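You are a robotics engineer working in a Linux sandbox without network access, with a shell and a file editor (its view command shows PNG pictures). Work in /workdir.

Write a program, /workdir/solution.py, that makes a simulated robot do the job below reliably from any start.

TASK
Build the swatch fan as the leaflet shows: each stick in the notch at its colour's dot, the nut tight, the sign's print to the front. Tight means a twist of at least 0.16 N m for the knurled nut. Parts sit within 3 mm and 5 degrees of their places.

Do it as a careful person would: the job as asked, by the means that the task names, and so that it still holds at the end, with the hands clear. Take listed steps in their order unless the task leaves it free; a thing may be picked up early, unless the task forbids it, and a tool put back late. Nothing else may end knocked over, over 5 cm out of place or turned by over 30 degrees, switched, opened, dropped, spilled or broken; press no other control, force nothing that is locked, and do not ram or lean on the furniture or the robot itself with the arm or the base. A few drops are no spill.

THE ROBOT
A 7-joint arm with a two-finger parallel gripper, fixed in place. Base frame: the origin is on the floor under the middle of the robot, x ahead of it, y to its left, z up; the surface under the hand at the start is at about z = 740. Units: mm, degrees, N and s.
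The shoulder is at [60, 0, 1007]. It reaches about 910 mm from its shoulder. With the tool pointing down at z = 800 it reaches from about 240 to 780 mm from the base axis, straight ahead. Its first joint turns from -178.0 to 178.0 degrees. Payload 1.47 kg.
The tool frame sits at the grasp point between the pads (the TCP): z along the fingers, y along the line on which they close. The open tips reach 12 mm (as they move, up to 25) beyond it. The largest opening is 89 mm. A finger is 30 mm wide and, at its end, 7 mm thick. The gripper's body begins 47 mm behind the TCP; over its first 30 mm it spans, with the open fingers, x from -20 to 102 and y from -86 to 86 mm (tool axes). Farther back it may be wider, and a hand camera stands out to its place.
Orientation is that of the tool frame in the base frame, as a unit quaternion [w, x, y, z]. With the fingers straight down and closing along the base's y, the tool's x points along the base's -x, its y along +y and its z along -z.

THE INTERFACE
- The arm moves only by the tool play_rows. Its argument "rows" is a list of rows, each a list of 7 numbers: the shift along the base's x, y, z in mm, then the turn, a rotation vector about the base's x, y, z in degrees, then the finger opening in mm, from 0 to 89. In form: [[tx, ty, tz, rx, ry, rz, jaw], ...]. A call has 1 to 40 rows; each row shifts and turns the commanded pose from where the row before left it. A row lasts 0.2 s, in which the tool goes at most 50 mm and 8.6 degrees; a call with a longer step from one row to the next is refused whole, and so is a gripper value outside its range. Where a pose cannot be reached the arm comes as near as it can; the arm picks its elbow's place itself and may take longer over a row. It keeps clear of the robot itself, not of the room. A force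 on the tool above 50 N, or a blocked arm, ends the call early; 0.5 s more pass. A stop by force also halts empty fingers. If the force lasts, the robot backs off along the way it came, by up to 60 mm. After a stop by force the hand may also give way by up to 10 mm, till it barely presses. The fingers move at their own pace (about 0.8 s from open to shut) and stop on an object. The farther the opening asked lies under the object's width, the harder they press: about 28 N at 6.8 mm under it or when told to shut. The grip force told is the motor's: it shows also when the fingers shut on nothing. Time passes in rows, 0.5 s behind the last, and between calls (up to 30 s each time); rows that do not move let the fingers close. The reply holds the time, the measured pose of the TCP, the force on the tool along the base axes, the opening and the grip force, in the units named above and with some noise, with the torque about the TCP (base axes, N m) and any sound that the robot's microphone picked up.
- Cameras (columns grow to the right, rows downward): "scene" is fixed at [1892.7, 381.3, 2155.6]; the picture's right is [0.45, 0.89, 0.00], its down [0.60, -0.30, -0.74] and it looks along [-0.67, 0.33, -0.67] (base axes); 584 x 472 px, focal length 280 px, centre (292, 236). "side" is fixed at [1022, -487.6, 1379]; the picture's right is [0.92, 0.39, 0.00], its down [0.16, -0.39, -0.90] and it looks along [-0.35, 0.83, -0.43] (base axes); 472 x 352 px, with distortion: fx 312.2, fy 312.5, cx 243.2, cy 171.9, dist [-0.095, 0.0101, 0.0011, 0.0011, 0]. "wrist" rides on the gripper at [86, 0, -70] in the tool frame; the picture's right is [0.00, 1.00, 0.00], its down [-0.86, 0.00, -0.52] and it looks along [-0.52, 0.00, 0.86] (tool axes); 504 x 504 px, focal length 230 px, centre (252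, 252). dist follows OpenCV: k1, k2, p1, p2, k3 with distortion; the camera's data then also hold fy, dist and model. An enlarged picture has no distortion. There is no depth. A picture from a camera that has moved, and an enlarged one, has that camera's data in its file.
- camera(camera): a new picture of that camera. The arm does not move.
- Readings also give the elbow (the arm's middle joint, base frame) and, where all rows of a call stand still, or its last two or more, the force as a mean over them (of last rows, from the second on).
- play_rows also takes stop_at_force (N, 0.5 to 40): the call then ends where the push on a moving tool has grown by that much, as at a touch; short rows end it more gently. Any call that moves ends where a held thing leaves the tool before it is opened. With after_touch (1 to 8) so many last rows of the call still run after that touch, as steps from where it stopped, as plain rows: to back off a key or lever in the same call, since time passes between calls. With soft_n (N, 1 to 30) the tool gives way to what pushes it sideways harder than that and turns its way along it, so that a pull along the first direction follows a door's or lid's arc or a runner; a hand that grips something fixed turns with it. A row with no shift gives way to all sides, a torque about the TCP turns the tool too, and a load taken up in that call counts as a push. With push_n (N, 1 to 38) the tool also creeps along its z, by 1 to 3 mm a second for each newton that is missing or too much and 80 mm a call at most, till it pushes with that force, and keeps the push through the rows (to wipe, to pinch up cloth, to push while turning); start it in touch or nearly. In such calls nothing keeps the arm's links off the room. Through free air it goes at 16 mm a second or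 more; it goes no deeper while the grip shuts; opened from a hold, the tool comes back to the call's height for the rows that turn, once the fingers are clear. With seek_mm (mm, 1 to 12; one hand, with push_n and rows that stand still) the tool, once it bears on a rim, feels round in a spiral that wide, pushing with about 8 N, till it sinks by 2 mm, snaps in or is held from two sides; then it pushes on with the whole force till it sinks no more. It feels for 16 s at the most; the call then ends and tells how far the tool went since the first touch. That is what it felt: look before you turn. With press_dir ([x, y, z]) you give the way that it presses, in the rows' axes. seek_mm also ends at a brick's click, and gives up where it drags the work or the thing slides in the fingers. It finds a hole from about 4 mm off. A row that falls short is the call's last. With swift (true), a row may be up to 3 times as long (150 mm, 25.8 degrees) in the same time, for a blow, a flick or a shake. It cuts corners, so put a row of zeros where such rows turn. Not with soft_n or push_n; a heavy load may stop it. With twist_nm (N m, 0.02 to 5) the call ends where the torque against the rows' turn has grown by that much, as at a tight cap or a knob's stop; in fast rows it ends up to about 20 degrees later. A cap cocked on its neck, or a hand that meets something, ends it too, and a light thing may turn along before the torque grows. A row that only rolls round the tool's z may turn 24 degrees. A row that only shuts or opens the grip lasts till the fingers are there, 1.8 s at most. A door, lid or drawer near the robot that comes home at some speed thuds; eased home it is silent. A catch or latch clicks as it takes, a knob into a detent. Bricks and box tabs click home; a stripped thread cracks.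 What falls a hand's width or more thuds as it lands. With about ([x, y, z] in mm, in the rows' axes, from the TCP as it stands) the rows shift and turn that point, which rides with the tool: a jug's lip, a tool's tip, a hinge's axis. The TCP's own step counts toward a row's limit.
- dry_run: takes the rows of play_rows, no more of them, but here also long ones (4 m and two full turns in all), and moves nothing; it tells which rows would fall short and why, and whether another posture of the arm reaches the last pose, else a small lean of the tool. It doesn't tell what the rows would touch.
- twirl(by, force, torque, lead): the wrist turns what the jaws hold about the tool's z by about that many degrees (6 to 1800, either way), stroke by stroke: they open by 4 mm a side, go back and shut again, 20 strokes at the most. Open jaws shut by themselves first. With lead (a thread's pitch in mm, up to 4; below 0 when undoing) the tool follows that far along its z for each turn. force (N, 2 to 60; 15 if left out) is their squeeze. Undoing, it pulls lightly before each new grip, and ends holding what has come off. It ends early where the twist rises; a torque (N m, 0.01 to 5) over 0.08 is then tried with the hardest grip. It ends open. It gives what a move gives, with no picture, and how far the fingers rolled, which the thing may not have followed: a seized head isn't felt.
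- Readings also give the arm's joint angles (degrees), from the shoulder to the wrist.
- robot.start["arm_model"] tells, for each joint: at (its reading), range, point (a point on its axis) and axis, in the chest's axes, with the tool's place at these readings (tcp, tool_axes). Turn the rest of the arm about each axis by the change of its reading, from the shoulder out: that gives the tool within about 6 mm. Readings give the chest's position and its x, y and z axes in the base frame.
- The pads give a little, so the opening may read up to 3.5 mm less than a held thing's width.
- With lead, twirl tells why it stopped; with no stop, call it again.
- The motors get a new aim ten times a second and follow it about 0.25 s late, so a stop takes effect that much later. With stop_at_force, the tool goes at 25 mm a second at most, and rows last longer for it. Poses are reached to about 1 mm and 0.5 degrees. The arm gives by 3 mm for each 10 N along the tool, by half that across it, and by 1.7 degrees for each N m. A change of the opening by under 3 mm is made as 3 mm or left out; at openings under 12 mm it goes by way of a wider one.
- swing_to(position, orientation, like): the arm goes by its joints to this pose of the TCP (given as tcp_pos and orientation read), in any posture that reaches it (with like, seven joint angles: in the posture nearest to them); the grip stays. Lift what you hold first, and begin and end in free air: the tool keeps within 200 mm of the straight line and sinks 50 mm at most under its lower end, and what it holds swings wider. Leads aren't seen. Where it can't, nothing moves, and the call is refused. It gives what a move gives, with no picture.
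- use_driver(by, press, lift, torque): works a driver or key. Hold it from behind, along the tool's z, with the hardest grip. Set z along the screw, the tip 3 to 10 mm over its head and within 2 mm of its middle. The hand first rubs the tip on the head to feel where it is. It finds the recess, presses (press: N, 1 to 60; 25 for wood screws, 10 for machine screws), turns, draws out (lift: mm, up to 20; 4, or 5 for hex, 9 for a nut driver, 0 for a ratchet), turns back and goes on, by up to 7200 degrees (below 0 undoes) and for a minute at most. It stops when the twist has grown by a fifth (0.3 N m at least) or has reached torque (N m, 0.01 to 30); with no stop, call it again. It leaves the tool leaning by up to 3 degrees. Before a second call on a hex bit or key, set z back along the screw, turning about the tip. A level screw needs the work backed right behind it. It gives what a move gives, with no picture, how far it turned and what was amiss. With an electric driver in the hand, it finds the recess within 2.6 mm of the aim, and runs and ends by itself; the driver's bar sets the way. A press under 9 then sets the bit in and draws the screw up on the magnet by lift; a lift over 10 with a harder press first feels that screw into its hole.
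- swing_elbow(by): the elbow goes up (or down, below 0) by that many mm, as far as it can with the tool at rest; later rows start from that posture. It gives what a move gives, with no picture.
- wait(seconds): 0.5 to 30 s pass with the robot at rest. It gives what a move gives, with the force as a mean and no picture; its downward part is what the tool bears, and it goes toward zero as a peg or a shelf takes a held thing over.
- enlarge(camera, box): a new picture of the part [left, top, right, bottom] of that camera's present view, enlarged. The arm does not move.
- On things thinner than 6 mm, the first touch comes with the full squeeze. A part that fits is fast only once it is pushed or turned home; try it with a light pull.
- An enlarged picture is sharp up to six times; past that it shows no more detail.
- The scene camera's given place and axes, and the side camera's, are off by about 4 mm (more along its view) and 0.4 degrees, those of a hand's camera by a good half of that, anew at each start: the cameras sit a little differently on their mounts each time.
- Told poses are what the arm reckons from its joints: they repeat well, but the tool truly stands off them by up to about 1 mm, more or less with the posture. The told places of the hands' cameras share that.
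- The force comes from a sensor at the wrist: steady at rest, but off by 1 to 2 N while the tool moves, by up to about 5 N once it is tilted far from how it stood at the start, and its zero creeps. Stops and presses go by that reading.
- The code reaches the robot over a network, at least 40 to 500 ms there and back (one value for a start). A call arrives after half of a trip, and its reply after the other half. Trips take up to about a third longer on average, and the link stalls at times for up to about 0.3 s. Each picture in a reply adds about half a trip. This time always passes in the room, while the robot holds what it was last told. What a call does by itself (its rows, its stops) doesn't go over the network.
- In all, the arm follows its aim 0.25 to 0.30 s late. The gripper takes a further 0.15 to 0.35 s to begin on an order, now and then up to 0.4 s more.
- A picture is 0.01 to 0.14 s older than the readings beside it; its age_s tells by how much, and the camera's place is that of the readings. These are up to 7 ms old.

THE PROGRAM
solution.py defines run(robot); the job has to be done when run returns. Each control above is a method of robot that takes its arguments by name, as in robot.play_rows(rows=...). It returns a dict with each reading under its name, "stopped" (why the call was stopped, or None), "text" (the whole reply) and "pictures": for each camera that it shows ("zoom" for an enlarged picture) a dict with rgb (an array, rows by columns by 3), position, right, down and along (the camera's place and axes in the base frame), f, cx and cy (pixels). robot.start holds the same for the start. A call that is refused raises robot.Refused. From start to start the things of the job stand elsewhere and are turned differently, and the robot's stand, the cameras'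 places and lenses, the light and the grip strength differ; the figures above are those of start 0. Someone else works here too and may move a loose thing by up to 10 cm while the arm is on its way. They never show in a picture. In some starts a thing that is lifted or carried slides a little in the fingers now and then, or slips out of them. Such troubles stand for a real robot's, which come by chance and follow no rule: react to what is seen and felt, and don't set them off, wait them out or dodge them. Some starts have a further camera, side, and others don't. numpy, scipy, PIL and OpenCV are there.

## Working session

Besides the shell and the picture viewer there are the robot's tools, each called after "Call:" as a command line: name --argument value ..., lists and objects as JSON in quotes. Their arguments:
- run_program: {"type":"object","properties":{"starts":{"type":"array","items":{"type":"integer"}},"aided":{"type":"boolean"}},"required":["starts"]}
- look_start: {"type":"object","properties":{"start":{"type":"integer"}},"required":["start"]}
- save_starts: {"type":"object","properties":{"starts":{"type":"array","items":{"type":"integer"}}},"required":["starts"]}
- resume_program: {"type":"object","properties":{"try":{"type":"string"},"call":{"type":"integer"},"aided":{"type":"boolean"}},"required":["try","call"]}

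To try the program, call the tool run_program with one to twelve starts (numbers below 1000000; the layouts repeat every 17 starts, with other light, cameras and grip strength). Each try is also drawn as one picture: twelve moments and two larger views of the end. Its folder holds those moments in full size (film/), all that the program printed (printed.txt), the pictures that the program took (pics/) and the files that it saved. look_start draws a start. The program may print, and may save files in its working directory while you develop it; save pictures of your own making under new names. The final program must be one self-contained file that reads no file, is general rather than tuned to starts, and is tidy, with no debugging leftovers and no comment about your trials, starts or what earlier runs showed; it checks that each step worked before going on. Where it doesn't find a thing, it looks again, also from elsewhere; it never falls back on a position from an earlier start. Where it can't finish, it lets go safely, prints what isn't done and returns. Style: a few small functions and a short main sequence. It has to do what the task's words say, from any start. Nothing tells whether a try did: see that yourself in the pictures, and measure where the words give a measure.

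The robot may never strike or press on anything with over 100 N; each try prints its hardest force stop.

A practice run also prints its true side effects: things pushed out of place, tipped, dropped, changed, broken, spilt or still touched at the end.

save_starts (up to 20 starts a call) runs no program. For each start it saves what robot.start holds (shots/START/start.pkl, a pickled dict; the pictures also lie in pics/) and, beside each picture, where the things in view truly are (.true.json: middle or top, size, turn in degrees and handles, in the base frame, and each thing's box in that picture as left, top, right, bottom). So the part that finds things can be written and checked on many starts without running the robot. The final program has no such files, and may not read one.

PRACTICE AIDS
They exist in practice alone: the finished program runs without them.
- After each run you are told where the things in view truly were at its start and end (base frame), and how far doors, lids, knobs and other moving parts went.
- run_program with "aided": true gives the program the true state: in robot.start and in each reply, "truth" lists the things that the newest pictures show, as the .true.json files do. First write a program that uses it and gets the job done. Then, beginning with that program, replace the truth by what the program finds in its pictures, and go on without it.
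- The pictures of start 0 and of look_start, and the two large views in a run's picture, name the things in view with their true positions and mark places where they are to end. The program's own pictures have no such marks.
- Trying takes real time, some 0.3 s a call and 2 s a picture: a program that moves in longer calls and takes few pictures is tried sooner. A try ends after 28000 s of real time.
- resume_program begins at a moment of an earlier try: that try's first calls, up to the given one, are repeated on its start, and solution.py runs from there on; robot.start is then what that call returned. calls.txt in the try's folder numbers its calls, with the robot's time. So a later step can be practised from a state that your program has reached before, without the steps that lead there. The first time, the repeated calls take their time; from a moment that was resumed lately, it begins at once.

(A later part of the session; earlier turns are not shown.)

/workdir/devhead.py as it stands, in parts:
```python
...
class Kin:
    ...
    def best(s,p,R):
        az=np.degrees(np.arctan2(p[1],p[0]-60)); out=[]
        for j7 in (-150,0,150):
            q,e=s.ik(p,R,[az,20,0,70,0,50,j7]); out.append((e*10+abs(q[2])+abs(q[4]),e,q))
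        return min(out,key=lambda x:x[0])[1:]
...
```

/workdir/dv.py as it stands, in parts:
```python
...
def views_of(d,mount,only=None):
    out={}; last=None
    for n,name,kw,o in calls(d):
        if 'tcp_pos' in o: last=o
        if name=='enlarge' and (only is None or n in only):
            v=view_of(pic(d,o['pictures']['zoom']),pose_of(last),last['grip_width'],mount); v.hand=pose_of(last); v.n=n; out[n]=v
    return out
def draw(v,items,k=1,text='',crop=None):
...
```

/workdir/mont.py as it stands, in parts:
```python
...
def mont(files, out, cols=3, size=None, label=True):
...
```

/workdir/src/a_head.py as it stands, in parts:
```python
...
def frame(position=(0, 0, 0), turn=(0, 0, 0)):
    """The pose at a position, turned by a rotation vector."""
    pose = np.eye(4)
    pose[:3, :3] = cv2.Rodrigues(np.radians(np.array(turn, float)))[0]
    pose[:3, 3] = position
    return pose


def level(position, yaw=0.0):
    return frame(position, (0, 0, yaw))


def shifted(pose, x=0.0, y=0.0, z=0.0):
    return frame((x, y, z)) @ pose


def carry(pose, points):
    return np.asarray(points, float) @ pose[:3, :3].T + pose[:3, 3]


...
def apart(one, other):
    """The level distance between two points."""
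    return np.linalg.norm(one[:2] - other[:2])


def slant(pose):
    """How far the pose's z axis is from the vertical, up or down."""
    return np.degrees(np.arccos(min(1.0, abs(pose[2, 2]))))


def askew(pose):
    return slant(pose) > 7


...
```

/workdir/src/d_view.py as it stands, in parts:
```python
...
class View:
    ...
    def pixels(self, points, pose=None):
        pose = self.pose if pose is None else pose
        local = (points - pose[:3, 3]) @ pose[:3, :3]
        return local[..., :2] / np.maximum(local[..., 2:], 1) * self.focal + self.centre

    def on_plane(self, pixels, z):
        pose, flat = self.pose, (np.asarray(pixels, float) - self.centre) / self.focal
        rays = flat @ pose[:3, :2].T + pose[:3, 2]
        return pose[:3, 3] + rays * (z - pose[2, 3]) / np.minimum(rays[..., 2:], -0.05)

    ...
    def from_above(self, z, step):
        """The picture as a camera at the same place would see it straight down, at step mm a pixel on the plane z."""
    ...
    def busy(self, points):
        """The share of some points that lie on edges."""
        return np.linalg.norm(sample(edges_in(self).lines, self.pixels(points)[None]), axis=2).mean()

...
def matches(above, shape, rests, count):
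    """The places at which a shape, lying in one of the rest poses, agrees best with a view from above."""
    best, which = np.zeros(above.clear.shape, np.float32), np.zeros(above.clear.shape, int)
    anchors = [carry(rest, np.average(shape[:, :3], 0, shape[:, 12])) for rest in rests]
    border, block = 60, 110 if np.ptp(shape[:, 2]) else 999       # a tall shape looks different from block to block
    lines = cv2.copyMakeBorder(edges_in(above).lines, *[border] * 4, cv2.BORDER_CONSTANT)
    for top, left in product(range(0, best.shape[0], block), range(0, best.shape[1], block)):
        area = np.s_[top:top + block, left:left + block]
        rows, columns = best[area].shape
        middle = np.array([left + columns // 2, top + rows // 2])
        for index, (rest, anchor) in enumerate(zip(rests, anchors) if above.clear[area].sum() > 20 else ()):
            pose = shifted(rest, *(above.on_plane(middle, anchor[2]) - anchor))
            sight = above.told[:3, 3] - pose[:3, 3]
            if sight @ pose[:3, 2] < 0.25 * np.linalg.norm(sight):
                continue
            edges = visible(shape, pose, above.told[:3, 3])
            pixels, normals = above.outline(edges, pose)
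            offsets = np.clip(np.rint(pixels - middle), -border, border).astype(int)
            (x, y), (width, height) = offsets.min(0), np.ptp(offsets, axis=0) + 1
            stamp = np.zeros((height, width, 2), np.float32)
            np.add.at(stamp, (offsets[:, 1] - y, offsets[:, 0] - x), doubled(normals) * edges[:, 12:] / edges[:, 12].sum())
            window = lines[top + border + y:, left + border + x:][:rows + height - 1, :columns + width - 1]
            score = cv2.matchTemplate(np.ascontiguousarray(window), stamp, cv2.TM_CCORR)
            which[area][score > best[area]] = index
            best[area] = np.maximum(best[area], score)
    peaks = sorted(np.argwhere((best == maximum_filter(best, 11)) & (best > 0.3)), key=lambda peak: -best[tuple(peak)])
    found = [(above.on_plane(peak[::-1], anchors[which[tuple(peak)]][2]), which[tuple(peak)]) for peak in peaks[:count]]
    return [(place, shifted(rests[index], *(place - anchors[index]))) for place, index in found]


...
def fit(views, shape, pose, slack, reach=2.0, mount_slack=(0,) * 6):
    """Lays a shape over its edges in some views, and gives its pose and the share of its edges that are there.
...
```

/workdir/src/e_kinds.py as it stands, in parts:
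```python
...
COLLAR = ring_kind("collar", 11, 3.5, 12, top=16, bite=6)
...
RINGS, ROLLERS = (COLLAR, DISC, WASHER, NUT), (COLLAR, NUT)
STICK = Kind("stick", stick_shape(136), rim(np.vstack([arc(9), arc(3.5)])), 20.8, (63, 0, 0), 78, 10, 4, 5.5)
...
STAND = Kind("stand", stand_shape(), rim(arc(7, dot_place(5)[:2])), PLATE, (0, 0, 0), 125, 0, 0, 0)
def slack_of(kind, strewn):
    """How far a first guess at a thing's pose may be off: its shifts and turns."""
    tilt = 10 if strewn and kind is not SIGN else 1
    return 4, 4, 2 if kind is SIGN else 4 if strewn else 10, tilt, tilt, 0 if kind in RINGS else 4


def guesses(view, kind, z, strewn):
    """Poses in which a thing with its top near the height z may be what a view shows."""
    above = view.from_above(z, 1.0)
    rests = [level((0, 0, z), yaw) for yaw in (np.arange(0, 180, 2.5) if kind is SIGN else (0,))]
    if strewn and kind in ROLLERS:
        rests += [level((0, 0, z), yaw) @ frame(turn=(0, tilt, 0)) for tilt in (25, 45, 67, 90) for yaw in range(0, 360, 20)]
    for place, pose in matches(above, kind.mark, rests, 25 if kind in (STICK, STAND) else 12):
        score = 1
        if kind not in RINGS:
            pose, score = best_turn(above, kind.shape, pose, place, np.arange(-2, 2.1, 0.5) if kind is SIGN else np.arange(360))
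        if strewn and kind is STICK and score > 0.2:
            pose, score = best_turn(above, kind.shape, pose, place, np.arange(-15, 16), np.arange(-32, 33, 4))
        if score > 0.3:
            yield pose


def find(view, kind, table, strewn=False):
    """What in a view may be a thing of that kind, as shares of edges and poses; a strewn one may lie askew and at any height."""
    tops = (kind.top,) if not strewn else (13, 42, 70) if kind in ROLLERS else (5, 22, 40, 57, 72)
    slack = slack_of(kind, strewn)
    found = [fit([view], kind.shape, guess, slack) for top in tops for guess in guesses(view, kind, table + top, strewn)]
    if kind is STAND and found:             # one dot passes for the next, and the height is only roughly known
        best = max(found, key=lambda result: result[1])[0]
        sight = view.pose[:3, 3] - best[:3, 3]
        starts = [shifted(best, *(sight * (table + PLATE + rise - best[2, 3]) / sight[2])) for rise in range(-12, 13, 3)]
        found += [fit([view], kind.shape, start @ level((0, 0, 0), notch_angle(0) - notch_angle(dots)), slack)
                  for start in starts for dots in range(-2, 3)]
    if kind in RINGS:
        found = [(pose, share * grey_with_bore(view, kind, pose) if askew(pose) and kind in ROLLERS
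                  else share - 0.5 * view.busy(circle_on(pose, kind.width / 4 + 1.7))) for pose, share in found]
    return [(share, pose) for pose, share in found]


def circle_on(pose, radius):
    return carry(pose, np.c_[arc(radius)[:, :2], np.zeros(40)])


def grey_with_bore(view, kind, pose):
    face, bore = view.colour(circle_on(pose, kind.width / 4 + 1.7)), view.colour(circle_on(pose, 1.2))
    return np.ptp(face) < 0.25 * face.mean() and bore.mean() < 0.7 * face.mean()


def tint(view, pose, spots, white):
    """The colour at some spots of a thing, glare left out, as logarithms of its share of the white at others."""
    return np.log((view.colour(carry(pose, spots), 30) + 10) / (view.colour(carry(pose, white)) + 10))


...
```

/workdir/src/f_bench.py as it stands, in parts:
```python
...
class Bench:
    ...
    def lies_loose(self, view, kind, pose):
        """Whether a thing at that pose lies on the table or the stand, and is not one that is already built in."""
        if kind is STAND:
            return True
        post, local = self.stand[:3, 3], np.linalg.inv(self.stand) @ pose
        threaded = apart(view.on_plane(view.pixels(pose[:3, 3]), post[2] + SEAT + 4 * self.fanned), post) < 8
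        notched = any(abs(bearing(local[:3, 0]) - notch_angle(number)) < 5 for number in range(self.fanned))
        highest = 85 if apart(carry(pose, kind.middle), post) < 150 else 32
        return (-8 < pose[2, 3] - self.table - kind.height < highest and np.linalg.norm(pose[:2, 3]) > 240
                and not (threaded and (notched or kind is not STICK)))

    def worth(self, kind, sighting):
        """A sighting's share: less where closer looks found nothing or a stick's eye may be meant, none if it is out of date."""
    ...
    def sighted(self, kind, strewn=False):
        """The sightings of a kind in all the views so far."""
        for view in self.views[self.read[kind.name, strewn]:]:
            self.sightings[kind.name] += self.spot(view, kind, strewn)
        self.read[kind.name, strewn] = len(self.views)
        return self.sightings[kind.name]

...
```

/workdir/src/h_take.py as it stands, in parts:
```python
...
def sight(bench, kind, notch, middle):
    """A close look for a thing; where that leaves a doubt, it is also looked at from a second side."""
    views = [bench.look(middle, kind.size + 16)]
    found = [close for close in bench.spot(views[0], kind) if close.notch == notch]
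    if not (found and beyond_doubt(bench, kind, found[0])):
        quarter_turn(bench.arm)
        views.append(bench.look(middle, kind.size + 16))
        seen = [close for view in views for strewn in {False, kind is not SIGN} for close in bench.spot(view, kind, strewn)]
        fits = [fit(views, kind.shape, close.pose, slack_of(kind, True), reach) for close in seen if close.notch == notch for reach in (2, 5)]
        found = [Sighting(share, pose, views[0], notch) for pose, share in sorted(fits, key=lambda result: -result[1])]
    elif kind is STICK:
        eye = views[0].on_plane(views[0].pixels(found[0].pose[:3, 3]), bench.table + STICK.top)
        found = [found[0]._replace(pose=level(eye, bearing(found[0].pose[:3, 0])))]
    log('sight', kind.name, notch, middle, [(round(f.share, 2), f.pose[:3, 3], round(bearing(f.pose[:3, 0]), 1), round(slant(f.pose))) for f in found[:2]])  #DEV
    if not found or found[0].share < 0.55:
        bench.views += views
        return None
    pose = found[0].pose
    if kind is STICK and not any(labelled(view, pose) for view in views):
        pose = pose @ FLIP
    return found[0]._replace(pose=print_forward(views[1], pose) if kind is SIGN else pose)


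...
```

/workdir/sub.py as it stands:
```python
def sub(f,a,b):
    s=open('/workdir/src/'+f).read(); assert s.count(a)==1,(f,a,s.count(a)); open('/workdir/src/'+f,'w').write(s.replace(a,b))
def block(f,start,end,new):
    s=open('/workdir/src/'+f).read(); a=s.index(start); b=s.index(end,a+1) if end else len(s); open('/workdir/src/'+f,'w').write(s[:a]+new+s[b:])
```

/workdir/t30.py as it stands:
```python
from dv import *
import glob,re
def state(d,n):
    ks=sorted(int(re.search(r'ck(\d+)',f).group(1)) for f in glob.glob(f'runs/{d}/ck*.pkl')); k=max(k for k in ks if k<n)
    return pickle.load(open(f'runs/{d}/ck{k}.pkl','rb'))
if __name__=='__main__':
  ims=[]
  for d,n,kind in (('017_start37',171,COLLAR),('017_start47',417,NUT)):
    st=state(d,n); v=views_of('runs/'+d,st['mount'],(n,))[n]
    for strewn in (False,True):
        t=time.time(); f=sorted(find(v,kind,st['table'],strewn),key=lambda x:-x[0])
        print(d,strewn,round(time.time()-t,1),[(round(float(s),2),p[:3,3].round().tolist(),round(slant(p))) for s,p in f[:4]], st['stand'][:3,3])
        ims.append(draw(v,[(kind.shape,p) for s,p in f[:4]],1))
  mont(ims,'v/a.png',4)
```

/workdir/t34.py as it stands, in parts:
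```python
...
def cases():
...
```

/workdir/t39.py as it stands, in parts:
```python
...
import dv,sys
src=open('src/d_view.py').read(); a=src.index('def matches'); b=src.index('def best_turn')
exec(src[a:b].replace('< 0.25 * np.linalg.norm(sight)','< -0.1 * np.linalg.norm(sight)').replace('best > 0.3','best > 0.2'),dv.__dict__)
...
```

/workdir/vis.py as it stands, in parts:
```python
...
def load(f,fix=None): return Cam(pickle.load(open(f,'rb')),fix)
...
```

```bash
cd /workdir && cat > t40.py <<'E'
import pickle,numpy as np
np.set_printoptions(precision=2,suppress=True,linewidth=170)
R=pickle.load(open('/workdir/rows39.pkl','rb'))
def show(name,f,n=3):
    print('--',name)
    for c in range(10):
        rs=sorted([r for r in R if r['c']==c],key=lambda r:-f(r))
        places=[];rank=None
        for r in rs:
            if r['true']: rank=len(places); best=f(r); break
            if not any(np.linalg.norm(r['m'][:2]-q)<15 for q in places): places.append(r['m'][:2])
        print(c,'rank',rank,f'{best:.2f}',[(round(float(f(r)),2),r['m'][:2].round().astype(int).tolist(),r['n']) for r in rs if not r['true']][:n])
show('s',lambda r:r['s'])
show('s+t2',lambda r:(r['s']+r['t2'])/2)
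show('s+t2-sur',lambda r:(r['s']+r['t2'])/2-0.5*np.mean(r['sur'][5:]))
show('s+t2-sur-sat',lambda r:(r['s']+r['t2'])/2-0.5*np.mean(r['sur'][5:])-max(0,r['sat']-0.08))
show('blob',lambda r:np.mean(r['sur'][:2])-np.mean(r['sur'][5:])-max(0,r['sat']-0.08))
E
python3 t40.py
```

```text
-- s
0 rank 2 0.77 [(0.82, [445, -179], 7), (0.8, [783, -222], 7), (0.77, [218, -216], 5)]
1 rank 35 0.61 [(0.8, [-106, 252], 24), (0.79, [217, -218], 3), (0.79, [591, 83], 3)]
2 rank 77 0.54 [(0.81, [-108, 251], 24), (0.81, [768, 64], 10), (0.8, [591, 85], 3)]
3 rank 4 0.75 [(0.79, [47, 307], 26), (0.77, [314, -294], 5), (0.77, [219, -217], 5)]
4 rank 2 0.84 [(0.86, [347, 194], 26), (0.85, [768, 1], 11), (0.83, [251, -123], 5)]
5 rank 0 0.89 [(0.86, [770, 2], 10), (0.78, [711, 181], 10), (0.76, [34, 286], 26)]
6 rank 0 0.88 [(0.82, [506, -364], 5), (0.79, [714, 182], 10), (0.79, [468, 284], 19)]
7 rank 0 0.73 [(0.65, [312, 431], 174), (0.6, [244, 175], 170), (0.6, [350, 470], 174)]
8 rank 1 0.76 [(0.79, [310, 450], 248), (0.75, [327, 320], 248), (0.64, [374, 394], 248)]
9 rank 2 0.41 [(0.58, [406, 226], 171), (0.52, [212, 409], 171), (0.41, [218, 406], 171)]
-- s+t2
0 rank 0 0.66 [(0.63, [445, -179], 7), (0.63, [514, 112], 20), (0.61, [442, 408], 20)]
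1 rank 2 0.57 [(0.59, [483, 385], 18), (0.57, [783, -225], 6), (0.56, [217, -218], 3)]
2 rank 24 0.51 [(0.64, [768, 64], 10), (0.59, [482, 385], 18), (0.57, [799, -235], 6)]
3 rank 1 0.64 [(0.64, [171, 643], 23), (0.59, [237, 580], 23), (0.59, [728, 30], 11)]
4 rank 0 0.71 [(0.71, [347, 194], 26), (0.65, [515, 319], 16), (0.62, [768, 1], 11)]
5 rank 0 0.78 [(0.65, [770, 2], 10), (0.62, [477, 49], 11), (0.61, [770, -36], 11)]
6 rank 0 0.76 [(0.64, [857, 230], 20), (0.62, [506, -364], 5), (0.6, [447, -454], 5)]
7 rank 0 0.64 [(0.54, [350, 470], 174), (0.54, [312, 431], 174), (0.53, [244, 175], 170)]
8 rank 0 0.67 [(0.54, [374, 394], 248), (0.52, [256, 450], 264), (0.52, [211, 405], 257)]
9 rank 2 0.42 [(0.48, [212, 409], 171), (0.44, [406, 226], 171), (0.38, [546, 178], 171)]
-- s+t2-sur
0 rank 0 0.59 [(0.55, [445, -179], 7), (0.53, [514, 112], 20), (0.5, [514, 114], 17)]
1 rank 1 0.49 [(0.49, [37, 284], 25), (0.46, [217, -218], 3), (0.44, [591, 83], 3)]
2 rank 4 0.44 [(0.52, [768, 64], 10), (0.49, [48, 307], 25), (0.46, [591, 85], 3)]
3 rank 0 0.58 [(0.51, [47, 307], 26), (0.49, [36, 284], 26), (0.47, [219, -217], 5)]
4 rank 0 0.65 [(0.58, [347, 194], 26), (0.54, [515, 319], 16), (0.51, [205, 524], 25)]
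5 rank 0 0.72 [(0.51, [34, 286], 26), (0.5, [202, 525], 25), (0.5, [45, 308], 26)]
6 rank 0 0.70 [(0.55, [389, 173], 16), (0.51, [857, 230], 20), (0.5, [203, 525], 25)]
7 rank 0 0.54 [(0.47, [244, 175], 170), (0.41, [233, 331], 174), (0.4, [227, 406], 174)]
8 rank 0 0.57 [(0.46, [223, 407], 262), (0.45, [251, 168], 260), (0.43, [211, 405], 257)]
9 rank 3 0.20 [(0.41, [212, 409], 171), (0.29, [546, 178], 171), (0.28, [406, 226], 171)]
-- s+t2-sur-sat
0 rank 0 0.59 [(0.53, [514, 112], 20), (0.5, [514, 114], 17), (0.47, [240, -228], 4)]
1 rank 0 0.49 [(0.44, [239, -229], 3), (0.41, [329, 40], 13), (0.4, [120, 575], 25)]
2 rank 3 0.44 [(0.5, [768, 64], 10), (0.49, [48, 307], 25), (0.44, [133, 280], 24)]
3 rank 0 0.58 [(0.51, [47, 307], 26), (0.46, [295, -154], 5), (0.45, [242, -229], 5)]
4 rank 0 0.65 [(0.58, [347, 194], 26), (0.5, [46, 305], 26), (0.49, [515, 319], 16)]
5 rank 0 0.72 [(0.5, [45, 308], 26), (0.47, [477, 49], 11), (0.45, [434, 236], 19)]
6 rank 0 0.70 [(0.55, [389, 173], 16), (0.51, [857, 230], 20), (0.49, [45, 307], 26)]
7 rank 0 0.54 [(0.41, [233, 331], 174), (0.4, [227, 406], 174), (0.35, [254, 452], 174)]
8 rank 0 0.57 [(0.46, [223, 407], 262), (0.41, [212, 406], 248), (0.38, [211, 405], 257)]
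9 rank 3 0.20 [(0.41, [212, 409], 171), (0.28, [406, 226], 171), (0.26, [546, 178], 171)]
-- blob
0 rank 5 0.63 [(0.81, [225, 402], 26), (0.7, [220, 481], 22), (0.7, [345, 311], 20)]
1 rank 2 0.66 [(0.81, [229, 399], 25), (0.7, [217, 481], 21), (0.65, [338, 312], 16)]
2 rank 2 0.65 [(0.78, [226, 401], 25), (0.73, [219, 476], 21), (0.65, [337, 312], 16)]
3 rank 3 0.65 [(0.74, [226, 401], 26), (0.73, [219, 479], 22), (0.72, [343, 307], 20)]
4 rank 8 0.60 [(0.74, [383, 169], 17), (0.71, [380, 184], 13), (0.63, [421, -397], 7)]
5 rank 2 0.64 [(0.71, [385, 170], 17), (0.7, [434, 236], 19), (0.67, [381, 184], 13)]
6 rank 6 0.60 [(0.84, [385, 169], 17), (0.68, [382, 184], 13), (0.63, [435, -210], 8)]
7 rank 2 0.55 [(0.84, [219, 408], 172), (0.58, [244, 452], 172), (0.58, [227, 406], 174)]
8 rank 2 0.57 [(0.66, [223, 407], 262), (0.63, [239, 449], 248), (0.62, [212, 406], 248)]
9 rank 4 0.35 [(0.68, [218, 406], 171), (0.65, [546, 178], 171), (0.54, [272, 420], 171)]
```

```bash
cd /workdir && for d in runs/01[3-9]_* runs/02*; do [ -f $d/log.txt ] && grep -E "^sight (collar|nut)" $d/log.txt | sed -E 's/array//g' | awk -v d=$d '{print d, $0}' | grep -vE "\), -?[0-9.]+, [0-3]\)" | grep -v "\[\]$" | sed -E 's/\), \(.*//; s/runs.//; s/sight //; s/None//' | cut -c1-130; done
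```

```text
013_start3 collar  [135.56 548.8  754.12] [(0.3, ([115.04, 569.48, 752.29]), 59.6, 56
013_start3 collar  [671.83  39.74 753.52] [(0.35, ([689.77,   9.86, 750.58]), 39.1, 64
013_start3 collar  [641.32  73.85 752.6 ] [(0.25, ([666.37,  43.94, 751.21]), 119.0, 63
013_start3 collar  [171.85 516.17 753.02] [(0.36, ([145.96, 544.3 , 752.04]), -139.3, 21
013_start3 collar  [ 51.57 556.96 752.3 ] [(0.86, ([ 55.72, 553.35, 751.27]), 138.2, 90
013_start3 collar  [563.71 157.4  751.18] [(0.47, ([534.26, 190.84, 743.81]), -19.9, 30
013_start3 collar  [206.92 484.94 750.78] [(0.45, ([175.92, 515.94, 746.63]), -60.3, 30)]
013_start7 collar  [347.32 193.66 749.08] [(0.9, ([343.42, 205.85, 753.9 ]), 179.8, 37
013_start7 collar  [446.18 175.51 752.86] [(0.34, ([434.42, 145.11, 755.93]), 40.7, 63
014_start1 collar  [605.3   37.99 746.62] [(0.32, ([598.04,  50.45, 763.16]), 0.5, 23
016_start41 collar  [346.7  205.22 748.5 ] [(0.92, ([344.09, 206.33, 755.11]), -159.0, 36
017_start37 collar  [508.45 127.25 780.97] [(0.4, ([523.12, 119.46, 782.03]), -19.9, 27
017_start37 collar  [489.52 145.89 778.96] [(0.42, ([513.24, 118.43, 761.39]), 120.2, 35
017_start37 collar  [519.69 118.83 775.41] [(0.39, ([520.58, 116.36, 775.08]), -39.9, 29
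017_start37 collar  [217.71 405.21 746.21] [(0.22, ([228.77, 413.04, 783.36]), -120.0, 25
017_start37 collar  [ 50.18 556.14 750.86] [(0.82, ([ 56.04, 553.24, 748.93]), 138.8, 90
017_start37 collar  [294.51 397.82 777.86] [(0.3, ([277.08, 410.97, 749.77]), 1.5, 15
017_start37 collar  [263.79 417.22 784.97] [(0.48, ([237.44, 451.93, 741.49]), -40.0, 25
017_start37 collar  [523.79 199.92 778.25] [(0.32, ([541.68, 184.  , 751.06]), -61.8, 58
017_start37 collar  [538.84 157.62 778.54] [(0.39, ([579.42, 140.51, 743.68]), 100.3, 30
017_start37 collar  [557.95 158.77 785.73] [(0.41, ([542.09, 181.62, 759.99]), -0.7, 14
017_start37 collar  [448.36 308.8  751.08] [(0.79, ([436.69, 307.45, 763.86]), 38.9, 90
017_start37 collar  [489.83 145.67 778.74] [(0.35, ([513.16, 118.25, 761.2 ]), 119.7, 35
017_start37 collar  [510.06 128.43 777.99] [(0.41, ([512.43, 121.93, 767.59]), 140.0, 28
017_start37 collar  [437.47 324.68 753.47] [(0.9, ([446.51, 314.57, 763.66]), -140.9, 89
017_start37 collar  [437.47 324.68 753.47] [(0.91, ([446.54, 314.56, 763.28]), -140.8, 89
017_start37 collar  [437.47 324.68 753.47] [(0.89, ([446.41, 314.5 , 763.42]), -140.8, 89
017_start39 collar  [479.03 352.15 784.16] [(0.28, ([509.86, 349.34, 749.61]), -140.0, 42
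017_start39 collar  [411.46 431.63 784.87] [(0.4, ([424.6 , 427.95, 760.99]), 0.1, 5
017_start39 collar  [573.45 317.07 753.17] [(0.84, ([559.11, 315.39, 764.28]), 66.1, 90
017_start47 nut  [424.28  27.72 778.88] [(0.32, ([435.6 ,  -6.07, 753.15]), -79.7, 60
017_start47 nut  [376.01 217.65 777.6 ] [(0.28, ([377.58, 166.47, 750.22]), -79.9, 23
017_start47 nut  [ 768.41 -166.24  784.8 ] [(0.24, ([ 745.83, -127.76,  758.35]), -179.9, 65
017_start47 nut  [419.94 -98.94 781.4 ] [(0.42, ([ 442.36, -123.75,  755.75]), -61.2, 72
017_start47 nut  [405.88 291.92 786.45] [(0.44, ([373.1 , 306.03, 751.11]), -97.4, 86
017_start47 nut  [529.82 -32.28 778.49] [(0.22, ([544.71,  -6.61, 786.  ]), -60.1, 33
017_start47 nut  [ 415.48 -125.2   784.71] [(0.24, ([423.44, -95.51, 785.2 ]), 120.0, 23
017_start47 nut  [544.7  -20.59 779.21] [(0.3, ([532.35,  -6.26, 756.06]), 80.1, 23
017_start47 nut  [370.32 182.71 785.92] [(0.31, ([374.72, 169.52, 754.93]), -60.1, 34
017_start47 nut  [ 731.83 -339.63  785.06] [(0.35, ([ 760.84, -326.8 ,  755.12]), 20.2, 62
021_start54 collar  [297.93 390.78 775.95] [(0.32, ([283.58, 411.44, 749.98]), -2.8, 11
021_start54 collar  [524.61 104.25 746.65] [(0.41, ([514.68, 122.23, 769.01]), 40.0, 28
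021_start54 collar  [510.92  93.15 776.05] [(0.43, ([520.84, 122.09, 782.34]), 59.8, 24
021_start54 collar  [510.03 126.64 776.66] [(0.46, ([515.11, 121.04, 767.8 ]), 0.2, 26
021_start54 collar  [486.46 228.38 804.33] [(0.3, ([497.72, 230.05, 754.84]), 141.2, 58
021_start54 collar  [233.32 399.54 776.03] [(0.27, ([282.45, 413.37, 759.01]), -2.5, 27
021_start54 collar  [492.27 137.34 775.95] [(0.4, ([515.77, 124.29, 774.15]), 20.3, 28
021_start54 collar  [ 52.16 556.2  751.11] [(0.84, ([ 55.63, 553.07, 749.04]), 140.8, 90
021_start54 collar  [509.28 326.66 750.22] [(0.24, ([487.77, 298.05, 743.08]), 59.9, 32
021_start54 collar  [464.49 396.19 750.24] [(0.33, ([447.76, 374.13, 754.09]), -120.0, 44
021_start54 collar  [395.31 403.82 775.9 ] [(0.31, ([385.42, 395.41, 750.77]), 19.8, 39
021_start54 collar  [425.59 398.97 808.07] [(0.32, ([442.18, 404.09, 808.36]), 0.9, 84
021_start54 collar  [457.27 400.51 751.38] [(0.29, ([448.89, 374.78, 756.86]), -120.1, 44
021_start54 collar  [373.75 391.78 776.37] [(0.41, ([390.96, 408.94, 749.79]), -59.1, 75
021_start54 collar  [427.31 228.24 803.64] [(0.32, ([403.01, 239.08, 749.43]), 116.7, 81
021_start54 collar  [507.14 122.35 776.76] [(0.31, ([500.4 , 138.54, 781.99]), -59.4, 84
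021_start54 collar  [336.16 330.91 804.83] [(0.3, ([345.27, 301.43, 746.48]), 80.0, 25
021_start54 collar  [289.29 377.43 810.42] [(0.27, ([297.85, 369.1 , 752.68]), -38.7, 59
021_start54 collar  [242.75 320.52 747.39] [(0.33, ([244.87, 324.38, 751.97]), 60.4, 67
021_start54 collar  [567.95 135.17 782.09] [(0.57, ([540.2 , 191.44, 748.25]), 1.6, 34
021_start58 collar  [347.11 206.1  748.54] [(0.94, ([344.68, 206.7 , 755.74]), -158.9, 37
```

```bash
cd /workdir && cat >> t40.py <<'E'
pen=lambda r:0.5*np.mean(r['sur'][5:])+max(0,r['sat']-0.08)
show('s+t-pen',lambda r:(r['s']+r['t'])/2-pen(r))
show('pre',lambda r:r['t']-pen(r))
for th in (0.3,0.33,0.36,0.4): print(th,sum(r['t']-pen(r)>th for r in R),len({(r['c'],r['n']) for r in R}))
E
python3 t40.py | tail -26
```

```text
-- s+t-pen
0 rank 0 0.59 [(0.52, [47, 308], 26), (0.47, [187, 511], 23), (0.47, [187, 512], 22)]
1 rank 1 0.48 [(0.52, [217, 481], 21), (0.48, [154, 542], 22), (0.44, [239, -229], 3)]
2 rank 2 0.46 [(0.52, [48, 307], 25), (0.46, [153, 542], 22), (0.45, [219, 476], 21)]
3 rank 0 0.57 [(0.54, [47, 307], 26), (0.48, [219, 479], 22), (0.46, [242, -229], 5)]
4 rank 0 0.61 [(0.58, [347, 194], 26), (0.52, [46, 305], 26), (0.5, [373, -258], 14)]
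5 rank 0 0.68 [(0.52, [374, -258], 14), (0.51, [477, 49], 11), (0.49, [45, 308], 26)]
6 rank 0 0.64 [(0.53, [389, 173], 16), (0.49, [45, 307], 26), (0.48, [391, -93], 14)]
7 rank 0 0.51 [(0.4, [227, 406], 174), (0.39, [233, 331], 174), (0.36, [254, 452], 174)]
8 rank 0 0.53 [(0.43, [223, 407], 262), (0.41, [327, 320], 248), (0.4, [212, 406], 248)]
9 rank 3 0.21 [(0.38, [212, 409], 171), (0.37, [218, 406], 171), (0.3, [406, 226], 171)]
-- pre
0 rank 3 0.48 [(0.56, [634, 85], 10), (0.51, [253, 447], 23), (0.51, [635, 88], 13)]
1 rank 11 0.43 [(0.61, [635, 83], 9), (0.61, [287, 412], 22), (0.56, [217, 481], 21)]
2 rank 9 0.45 [(0.6, [634, 83], 9), (0.59, [286, 412], 22), (0.54, [219, 476], 21)]
3 rank 5 0.45 [(0.54, [636, 85], 10), (0.54, [509, 121], 13), (0.53, [219, 479], 22)]
4 rank 2 0.47 [(0.56, [377, -242], 4), (0.54, [373, -258], 14), (0.48, [377, -242], 5)]
5 rank 2 0.53 [(0.6, [374, -258], 14), (0.57, [379, -240], 4), (0.51, [378, -243], 5)]
6 rank 1 0.48 [(0.54, [376, -256], 14), (0.52, [379, -242], 4), (0.5, [378, -242], 5)]
7 rank 2 0.40 [(0.44, [567, 326], 174), (0.41, [227, 406], 174), (0.37, [288, 420], 174)]
8 rank 2 0.40 [(0.44, [570, 324], 264), (0.43, [546, 299], 264), (0.38, [239, 449], 248)]
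9 rank 2 0.23 [(0.37, [546, 178], 171), (0.35, [218, 406], 171), (0.31, [212, 409], 171)]
0.3 373 121
0.33 305 121
0.36 254 121
0.4 149 121
```

```bash
cd /workdir && cp -r src src_old4 && cat sub.py && python3 - <<'E'
from sub import *
sub('src/d_view.py','''    """The places at which a shape, lying in one of the rest poses, agrees best with a view from above."""''','''    """The places at which a shape, lying in one of the rest poses, agrees best with a view from above: score, place, pose."""''')
sub('src/d_view.py','''            sight = above.told[:3, 3] - pose[:3, 3]
            if sight @ pose[:3, 2] < 0.25 * np.linalg.norm(sight):
''','''            sight = above.told[:3, 3] - pose[:3, 3]
            if sight @ pose[:3, 2] < -0.1 * np.linalg.norm(sight):
''')
sub('src/d_view.py','''    peaks = sorted(np.argwhere((best == maximum_filter(best, 11)) & (best > 0.3)), key=lambda peak: -best[tuple(peak)])
    found = [(above.on_plane(peak[::-1], anchors[which[tuple(peak)]][2]), which[tuple(peak)]) for peak in peaks[:count]]
    return [(place, shifted(rests[index], *(place - anchors[index]))) for place, index in found]
''','''    peaks = zip(*np.nonzero((best == maximum_filter(best, 11)) & (best > 0.3)))
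    for peak in sorted(peaks, key=lambda peak: -best[peak])[:count]:
        rest, anchor = rests[which[peak]], anchors[which[peak]]
        place = above.on_plane(peak[::-1], anchor[2])
        yield best[peak], place, shifted(rest, *(place - anchor))
''')
sub('src/e_kinds.py','''    if strewn and kind in ROLLERS:
        rests += [level((0, 0, z), yaw) @ frame(turn=(0, tilt, 0)) for tilt in (25, 45, 67, 90) for yaw in range(0, 360, 20)]
    for place, pose in matches(above, kind.mark, rests, 25 if kind in (STICK, STAND) else 12):
        score = 1
''','''    for score, place, pose in matches(above, kind.mark, rests, 25 if kind in (STICK, STAND) else 12):
''')
sub('src/e_kinds.py','''def find(view, kind, table, strewn=False):''','''def find_rolled(view, kind, z):
    """What may be a collar or nut that lies aslant or on its side: grey, streaked with light, and on quiet ground."""
    above, options = view.from_above(z, 1.0), []
    rests = [level((0, 0, z), yaw) @ frame(turn=(0, tilt, 0)) for tilt in (25, 45, 67, 90) for yaw in range(0, 360, 20)]
    streaks = kind.shape[kind.shape[:, 5] == 1] * np.r_[np.ones(9), 0, 0, 0, 1 / 3]
    for score, place, guess in matches(above, np.vstack([kind.shape, streaks]), rests, 40):
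        colour = view.colour(circle_on(frame(place), 5))
        doubt = 0.4 * above.busy(circle_on(frame(place), kind.size + 13)) + max(np.ptp(colour) / (colour.mean() + 1) - 0.08, 0)
        options.append((score, doubt, guess))
    for score, doubt, guess in sorted(options, key=lambda option: option[1] - option[0])[:6]:
        pose, share = fit([view], kind.shape, guess, slack_of(kind, True))
        yield pose, (share + score) / 2 + 0.17 - doubt


def find(view, kind, table, strewn=False):''')
sub('src/e_kinds.py','''        found = [(pose, share * grey_with_bore(view, kind, pose) if askew(pose) and kind in ROLLERS
                  else share - 0.5 * view.busy(circle_on(pose, kind.width / 4 + 1.7))) for pose, share in found]
''','''        found = [(pose, share - 0.5 * view.busy(circle_on(pose, kind.width / 4 + 1.7))) for pose, share in found]
    if kind in ROLLERS and strewn:
        found += [result for top in tops for result in find_rolled(view, kind, table + top)]
''')
block('src/e_kinds.py','def grey_with_bore','def tint','')
sub('src/f_bench.py','''        highest = 85 if apart(carry(pose, kind.middle), post) < 150 else 32
        return (-8 < pose[2, 3] - self.table - kind.height < highest and np.linalg.norm(pose[:2, 3]) > 240
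''','''        highest = 90 if apart(middle, post) < 150 else 36
        return (-8 < middle[2] - self.table - kind.height / 2 and middle[2] < self.table + highest and np.linalg.norm(middle[:2]) > 240
''')
sub('src/f_bench.py','''        post, local = self.stand[:3, 3], np.linalg.inv(self.stand) @ pose
''','''        post, local, middle = self.stand[:3, 3], np.linalg.inv(self.stand) @ pose, carry(pose, kind.middle)
''')
sub('src/h_take.py','''    if not found or found[0].share < 0.55:''','''    if not found or found[0].share < (0.65 if kind in ROLLERS else 0.55):''')
E
grep -n "def tint" -B4 src/e_kinds.py
cat > t41.py <<'E'
from t34 import *
class B(Bench):
    def __init__(s,st,vs):
        s.table,s.stand,s.tints,s.fanned=st['table'],st['stand'],st['tints'],0
        s.views,s.read,s.sightings,s.misses,s.emptied=vs,defaultdict(int),defaultdict(list),defaultdict(list),[]
if __name__=='__main__':
  for d,mid,st,vs in cases():
    b=B(st,vs); t=time.time(); b.sighted(COLLAR); b.sighted(COLLAR,True)
    S=sorted(b.sightings['collar'],key=lambda s:-b.worth(COLLAR,s)); out=[]; seen=[]
    for s in S:
        m=carry(s.pose,COLLAR.middle)
        if any(apart(m,q)<15 for q in seen) or apart(m,np.array([60,0]))>880: continue
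        seen.append(m); true=apart(s.view.on_plane(s.view.pixels(m),mid[2]),mid)<9
        out.append(('*' if true else '')+f'{b.worth(COLLAR,s):.2f}{m.round().astype(int).tolist()}t{slant(s.pose):.0f}')
        if len(out)>=5 and any(o[0]=='*' for o in out): break
    print(d,len(vs),round(time.time()-t),len(out),*(out[:5]+out[5:][-1:]),flush=True)
E
python3 t41.py
```

```text
def sub(f,a,b):
    s=open('/workdir/src/'+f).read(); assert s.count(a)==1,(f,a,s.count(a)); open('/workdir/src/'+f,'w').write(s.replace(a,b))
def block(f,start,end,new):
    s=open('/workdir/src/'+f).read(); a=s.index(start); b=s.index(end,a+1) if end else len(s); open('/workdir/src/'+f,'w').write(s[:a]+new+s[b:])
70-    face, bore = view.colour(circle_on(pose, kind.width / 4 + 1.7)), view.colour(circle_on(pose, 1.2))
71-    return np.ptp(face) < 0.25 * face.mean() and bore.mean() < 0.7 * face.mean()
72-
73-
74:def tint(view, pose, spots, white):
013_start3 16 115 52 0.65[518, 112, 748]t33 0.65[462, 176, 805]t1 0.65[695, 574, 747]t20 0.63[517, 206, 776]t8 0.63[510, 96, 776]t6 0.14[270, 427, 747]t4
016_start37 16 113 44 0.57[508, 93, 776]t7 0.57[512, 128, 776]t33 0.55[164, 530, 783]t76 0.55[322, 354, 804]t8 0.54[494, 143, 776]t8 0.19[652, 46, 775]t21
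017_start37 16 113 43 0.62[493, 142, 775]t7 0.59[511, 128, 775]t33 0.59[462, 175, 804]t4 0.58[485, 231, 804]t9 0.56[162, 531, 783]t75 0.13[147, 536, 776]t38
021_start54 16 112 20 0.66[298, 391, 776]t7 0.63[525, 104, 747]t10 0.61[323, 356, 804]t10 0.61[511, 93, 776]t6 0.60[519, 201, 776]t7 *0.49[59, 549, 782]t86
013_start7 16 112 5 0.83[347, 194, 749]t74 *0.65[355, 215, 774]t40 0.65[876, -89, 774]t4 0.64[383, 181, 744]t9 *0.63[333, 225, 775]t29
Still running in the background as job /tmp/bash_jobs.1000/49ea56dfaf17 (pid 14943).Traceback (most recent call last):
  File "<stdin>", line 2, in <module>
  File "/workdir/sub.py", line 2, in sub
    s=open('/workdir/src/'+f).read(); assert s.count(a)==1,(f,a,s.count(a)); open('/workdir/src/'+f,'w').write(s.replace(a,b))
      ~~~~^^^^^^^^^^^^^^^^^^^
FileNotFoundError: [Errno 2] No such file or directory: '/workdir/src/src/d_view.py'
```

```bash
cd /workdir && kill -- -$(cat /tmp/bash_jobs.1000/49ea56dfaf17/pid); python3 - <<'E'
from sub import *
sub('d_view.py','''    """The places at which a shape, lying in one of the rest poses, agrees best with a view from above."""''','''    """The places at which a shape, lying in one of the rest poses, agrees best with a view from above: score, place, pose."""''')
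sub('d_view.py','''            if sight @ pose[:3, 2] < 0.25 * np.linalg.norm(sight):
''','''            if sight @ pose[:3, 2] < -0.1 * np.linalg.norm(sight):
''')
sub('d_view.py','''    peaks = sorted(np.argwhere((best == maximum_filter(best, 11)) & (best > 0.3)), key=lambda peak: -best[tuple(peak)])
    found = [(above.on_plane(peak[::-1], anchors[which[tuple(peak)]][2]), which[tuple(peak)]) for peak in peaks[:count]]
    return [(place, shifted(rests[index], *(place - anchors[index]))) for place, index in found]
''','''    peaks = zip(*np.nonzero((best == maximum_filter(best, 11)) & (best > 0.3)))
    for peak in sorted(peaks, key=lambda peak: -best[peak])[:count]:
        rest, anchor = rests[which[peak]], anchors[which[peak]]
        place = above.on_plane(peak[::-1], anchor[2])
        yield best[peak], place, shifted(rest, *(place - anchor))
''')
sub('e_kinds.py','''    if strewn and kind in ROLLERS:
        rests += [level((0, 0, z), yaw) @ frame(turn=(0, tilt, 0)) for tilt in (25, 45, 67, 90) for yaw in range(0, 360, 20)]
    for place, pose in matches(above, kind.mark, rests, 25 if kind in (STICK, STAND) else 12):
        score = 1
''','''    for score, place, pose in matches(above, kind.mark, rests, 25 if kind in (STICK, STAND) else 12):
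''')
sub('e_kinds.py','''def find(view, kind, table, strewn=False):''','''def find_rolled(view, kind, z):
    """What may be a collar or nut that lies aslant or on its side: grey, streaked with light, and on quiet ground."""
    above, options = view.from_above(z, 1.0), []
    rests = [level((0, 0, z), yaw) @ frame(turn=(0, tilt, 0)) for tilt in (25, 45, 67, 90) for yaw in range(0, 360, 20)]
    streaks = kind.shape[kind.shape[:, 5] == 1] * np.r_[np.ones(9), 0, 0, 0, 1 / 3]
    for score, place, guess in matches(above, np.vstack([kind.shape, streaks]), rests, 40):
        colour = view.colour(circle_on(frame(place), 5))
        doubt = 0.4 * above.busy(circle_on(frame(place), kind.size + 13)) + max(np.ptp(colour) / (colour.mean() + 1) - 0.08, 0)
        options.append((score, doubt, guess))
    for score, doubt, guess in sorted(options, key=lambda option: option[1] - option[0])[:6]:
        pose, share = fit([view], kind.shape, guess, slack_of(kind, True))
        yield pose, (share + score) / 2 + 0.17 - doubt


def find(view, kind, table, strewn=False):''')
sub('e_kinds.py','''        found = [(pose, share * grey_with_bore(view, kind, pose) if askew(pose) and kind in ROLLERS
                  else share - 0.5 * view.busy(circle_on(pose, kind.width / 4 + 1.7))) for pose, share in found]
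''','''        found = [(pose, share - 0.5 * view.busy(circle_on(pose, kind.width / 4 + 1.7))) for pose, share in found]
    if kind in ROLLERS and strewn:
        found += [result for top in tops for result in find_rolled(view, kind, table + top)]
''')
block('e_kinds.py','def grey_with_bore','def tint','')
sub('f_bench.py','''        highest = 85 if apart(carry(pose, kind.middle), post) < 150 else 32
        return (-8 < pose[2, 3] - self.table - kind.height < highest and np.linalg.norm(pose[:2, 3]) > 240
''','''        highest = 90 if apart(middle, post) < 150 else 36
        return (kind.height / 2 - 8 < middle[2] - self.table < highest and np.linalg.norm(middle[:2]) > 240
''')
sub('f_bench.py','''        post, local = self.stand[:3, 3], np.linalg.inv(self.stand) @ pose
''','''        post, local, middle = self.stand[:3, 3], np.linalg.inv(self.stand) @ pose, carry(pose, kind.middle)
''')
sub('h_take.py','''    if not found or found[0].share < 0.55:''','''    if not found or found[0].share < (0.65 if kind in ROLLERS else 0.55):''')
E
cat > t42.py <<'E'
# caches the sightings of the cases
from t41 import *
import sys
out=[]
for i,(d,mid,st,vs) in enumerate(cases()):
    if i%2!=int(sys.argv[1]): continue
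    b=B(st,vs); t=time.time(); b.sighted(COLLAR); b.sighted(COLLAR,True)
    S=sorted(b.sightings['collar'],key=lambda s:-b.worth(COLLAR,s)); out=[]; seen=[]
    for s in S:
        m=carry(s.pose,COLLAR.middle)
        if any(apart(m,q)<15 for q in seen) or apart(m,np.array([60,0]))>880: continue
        seen.append(m); true=apart(s.view.on_plane(s.view.pixels(m),mid[2]),mid)<9
        out.append(('*' if true else '')+f'{b.worth(COLLAR,s):.2f}{m.round().astype(int).tolist()}t{slant(s.pose):.0f}v{s.view.n}')
        if len(out)>=5 and any(o[0]=='*' for o in out): break
    print(d,len(vs),round(time.time()-t),len(out),*(out[:5]+out[5:][-1:]),flush=True)
E
export OMP_NUM_THREADS=1 OPENBLAS_NUM_THREADS=1; (python3 t42.py 0 > o1.txt 2>&1 & python3 t42.py 1 > o2.txt 2>&1; wait); cat o1.txt o2.txt
```

```text
Still running in the background as job /tmp/bash_jobs.1000/f6a829bf1798 (pid 15074).
```

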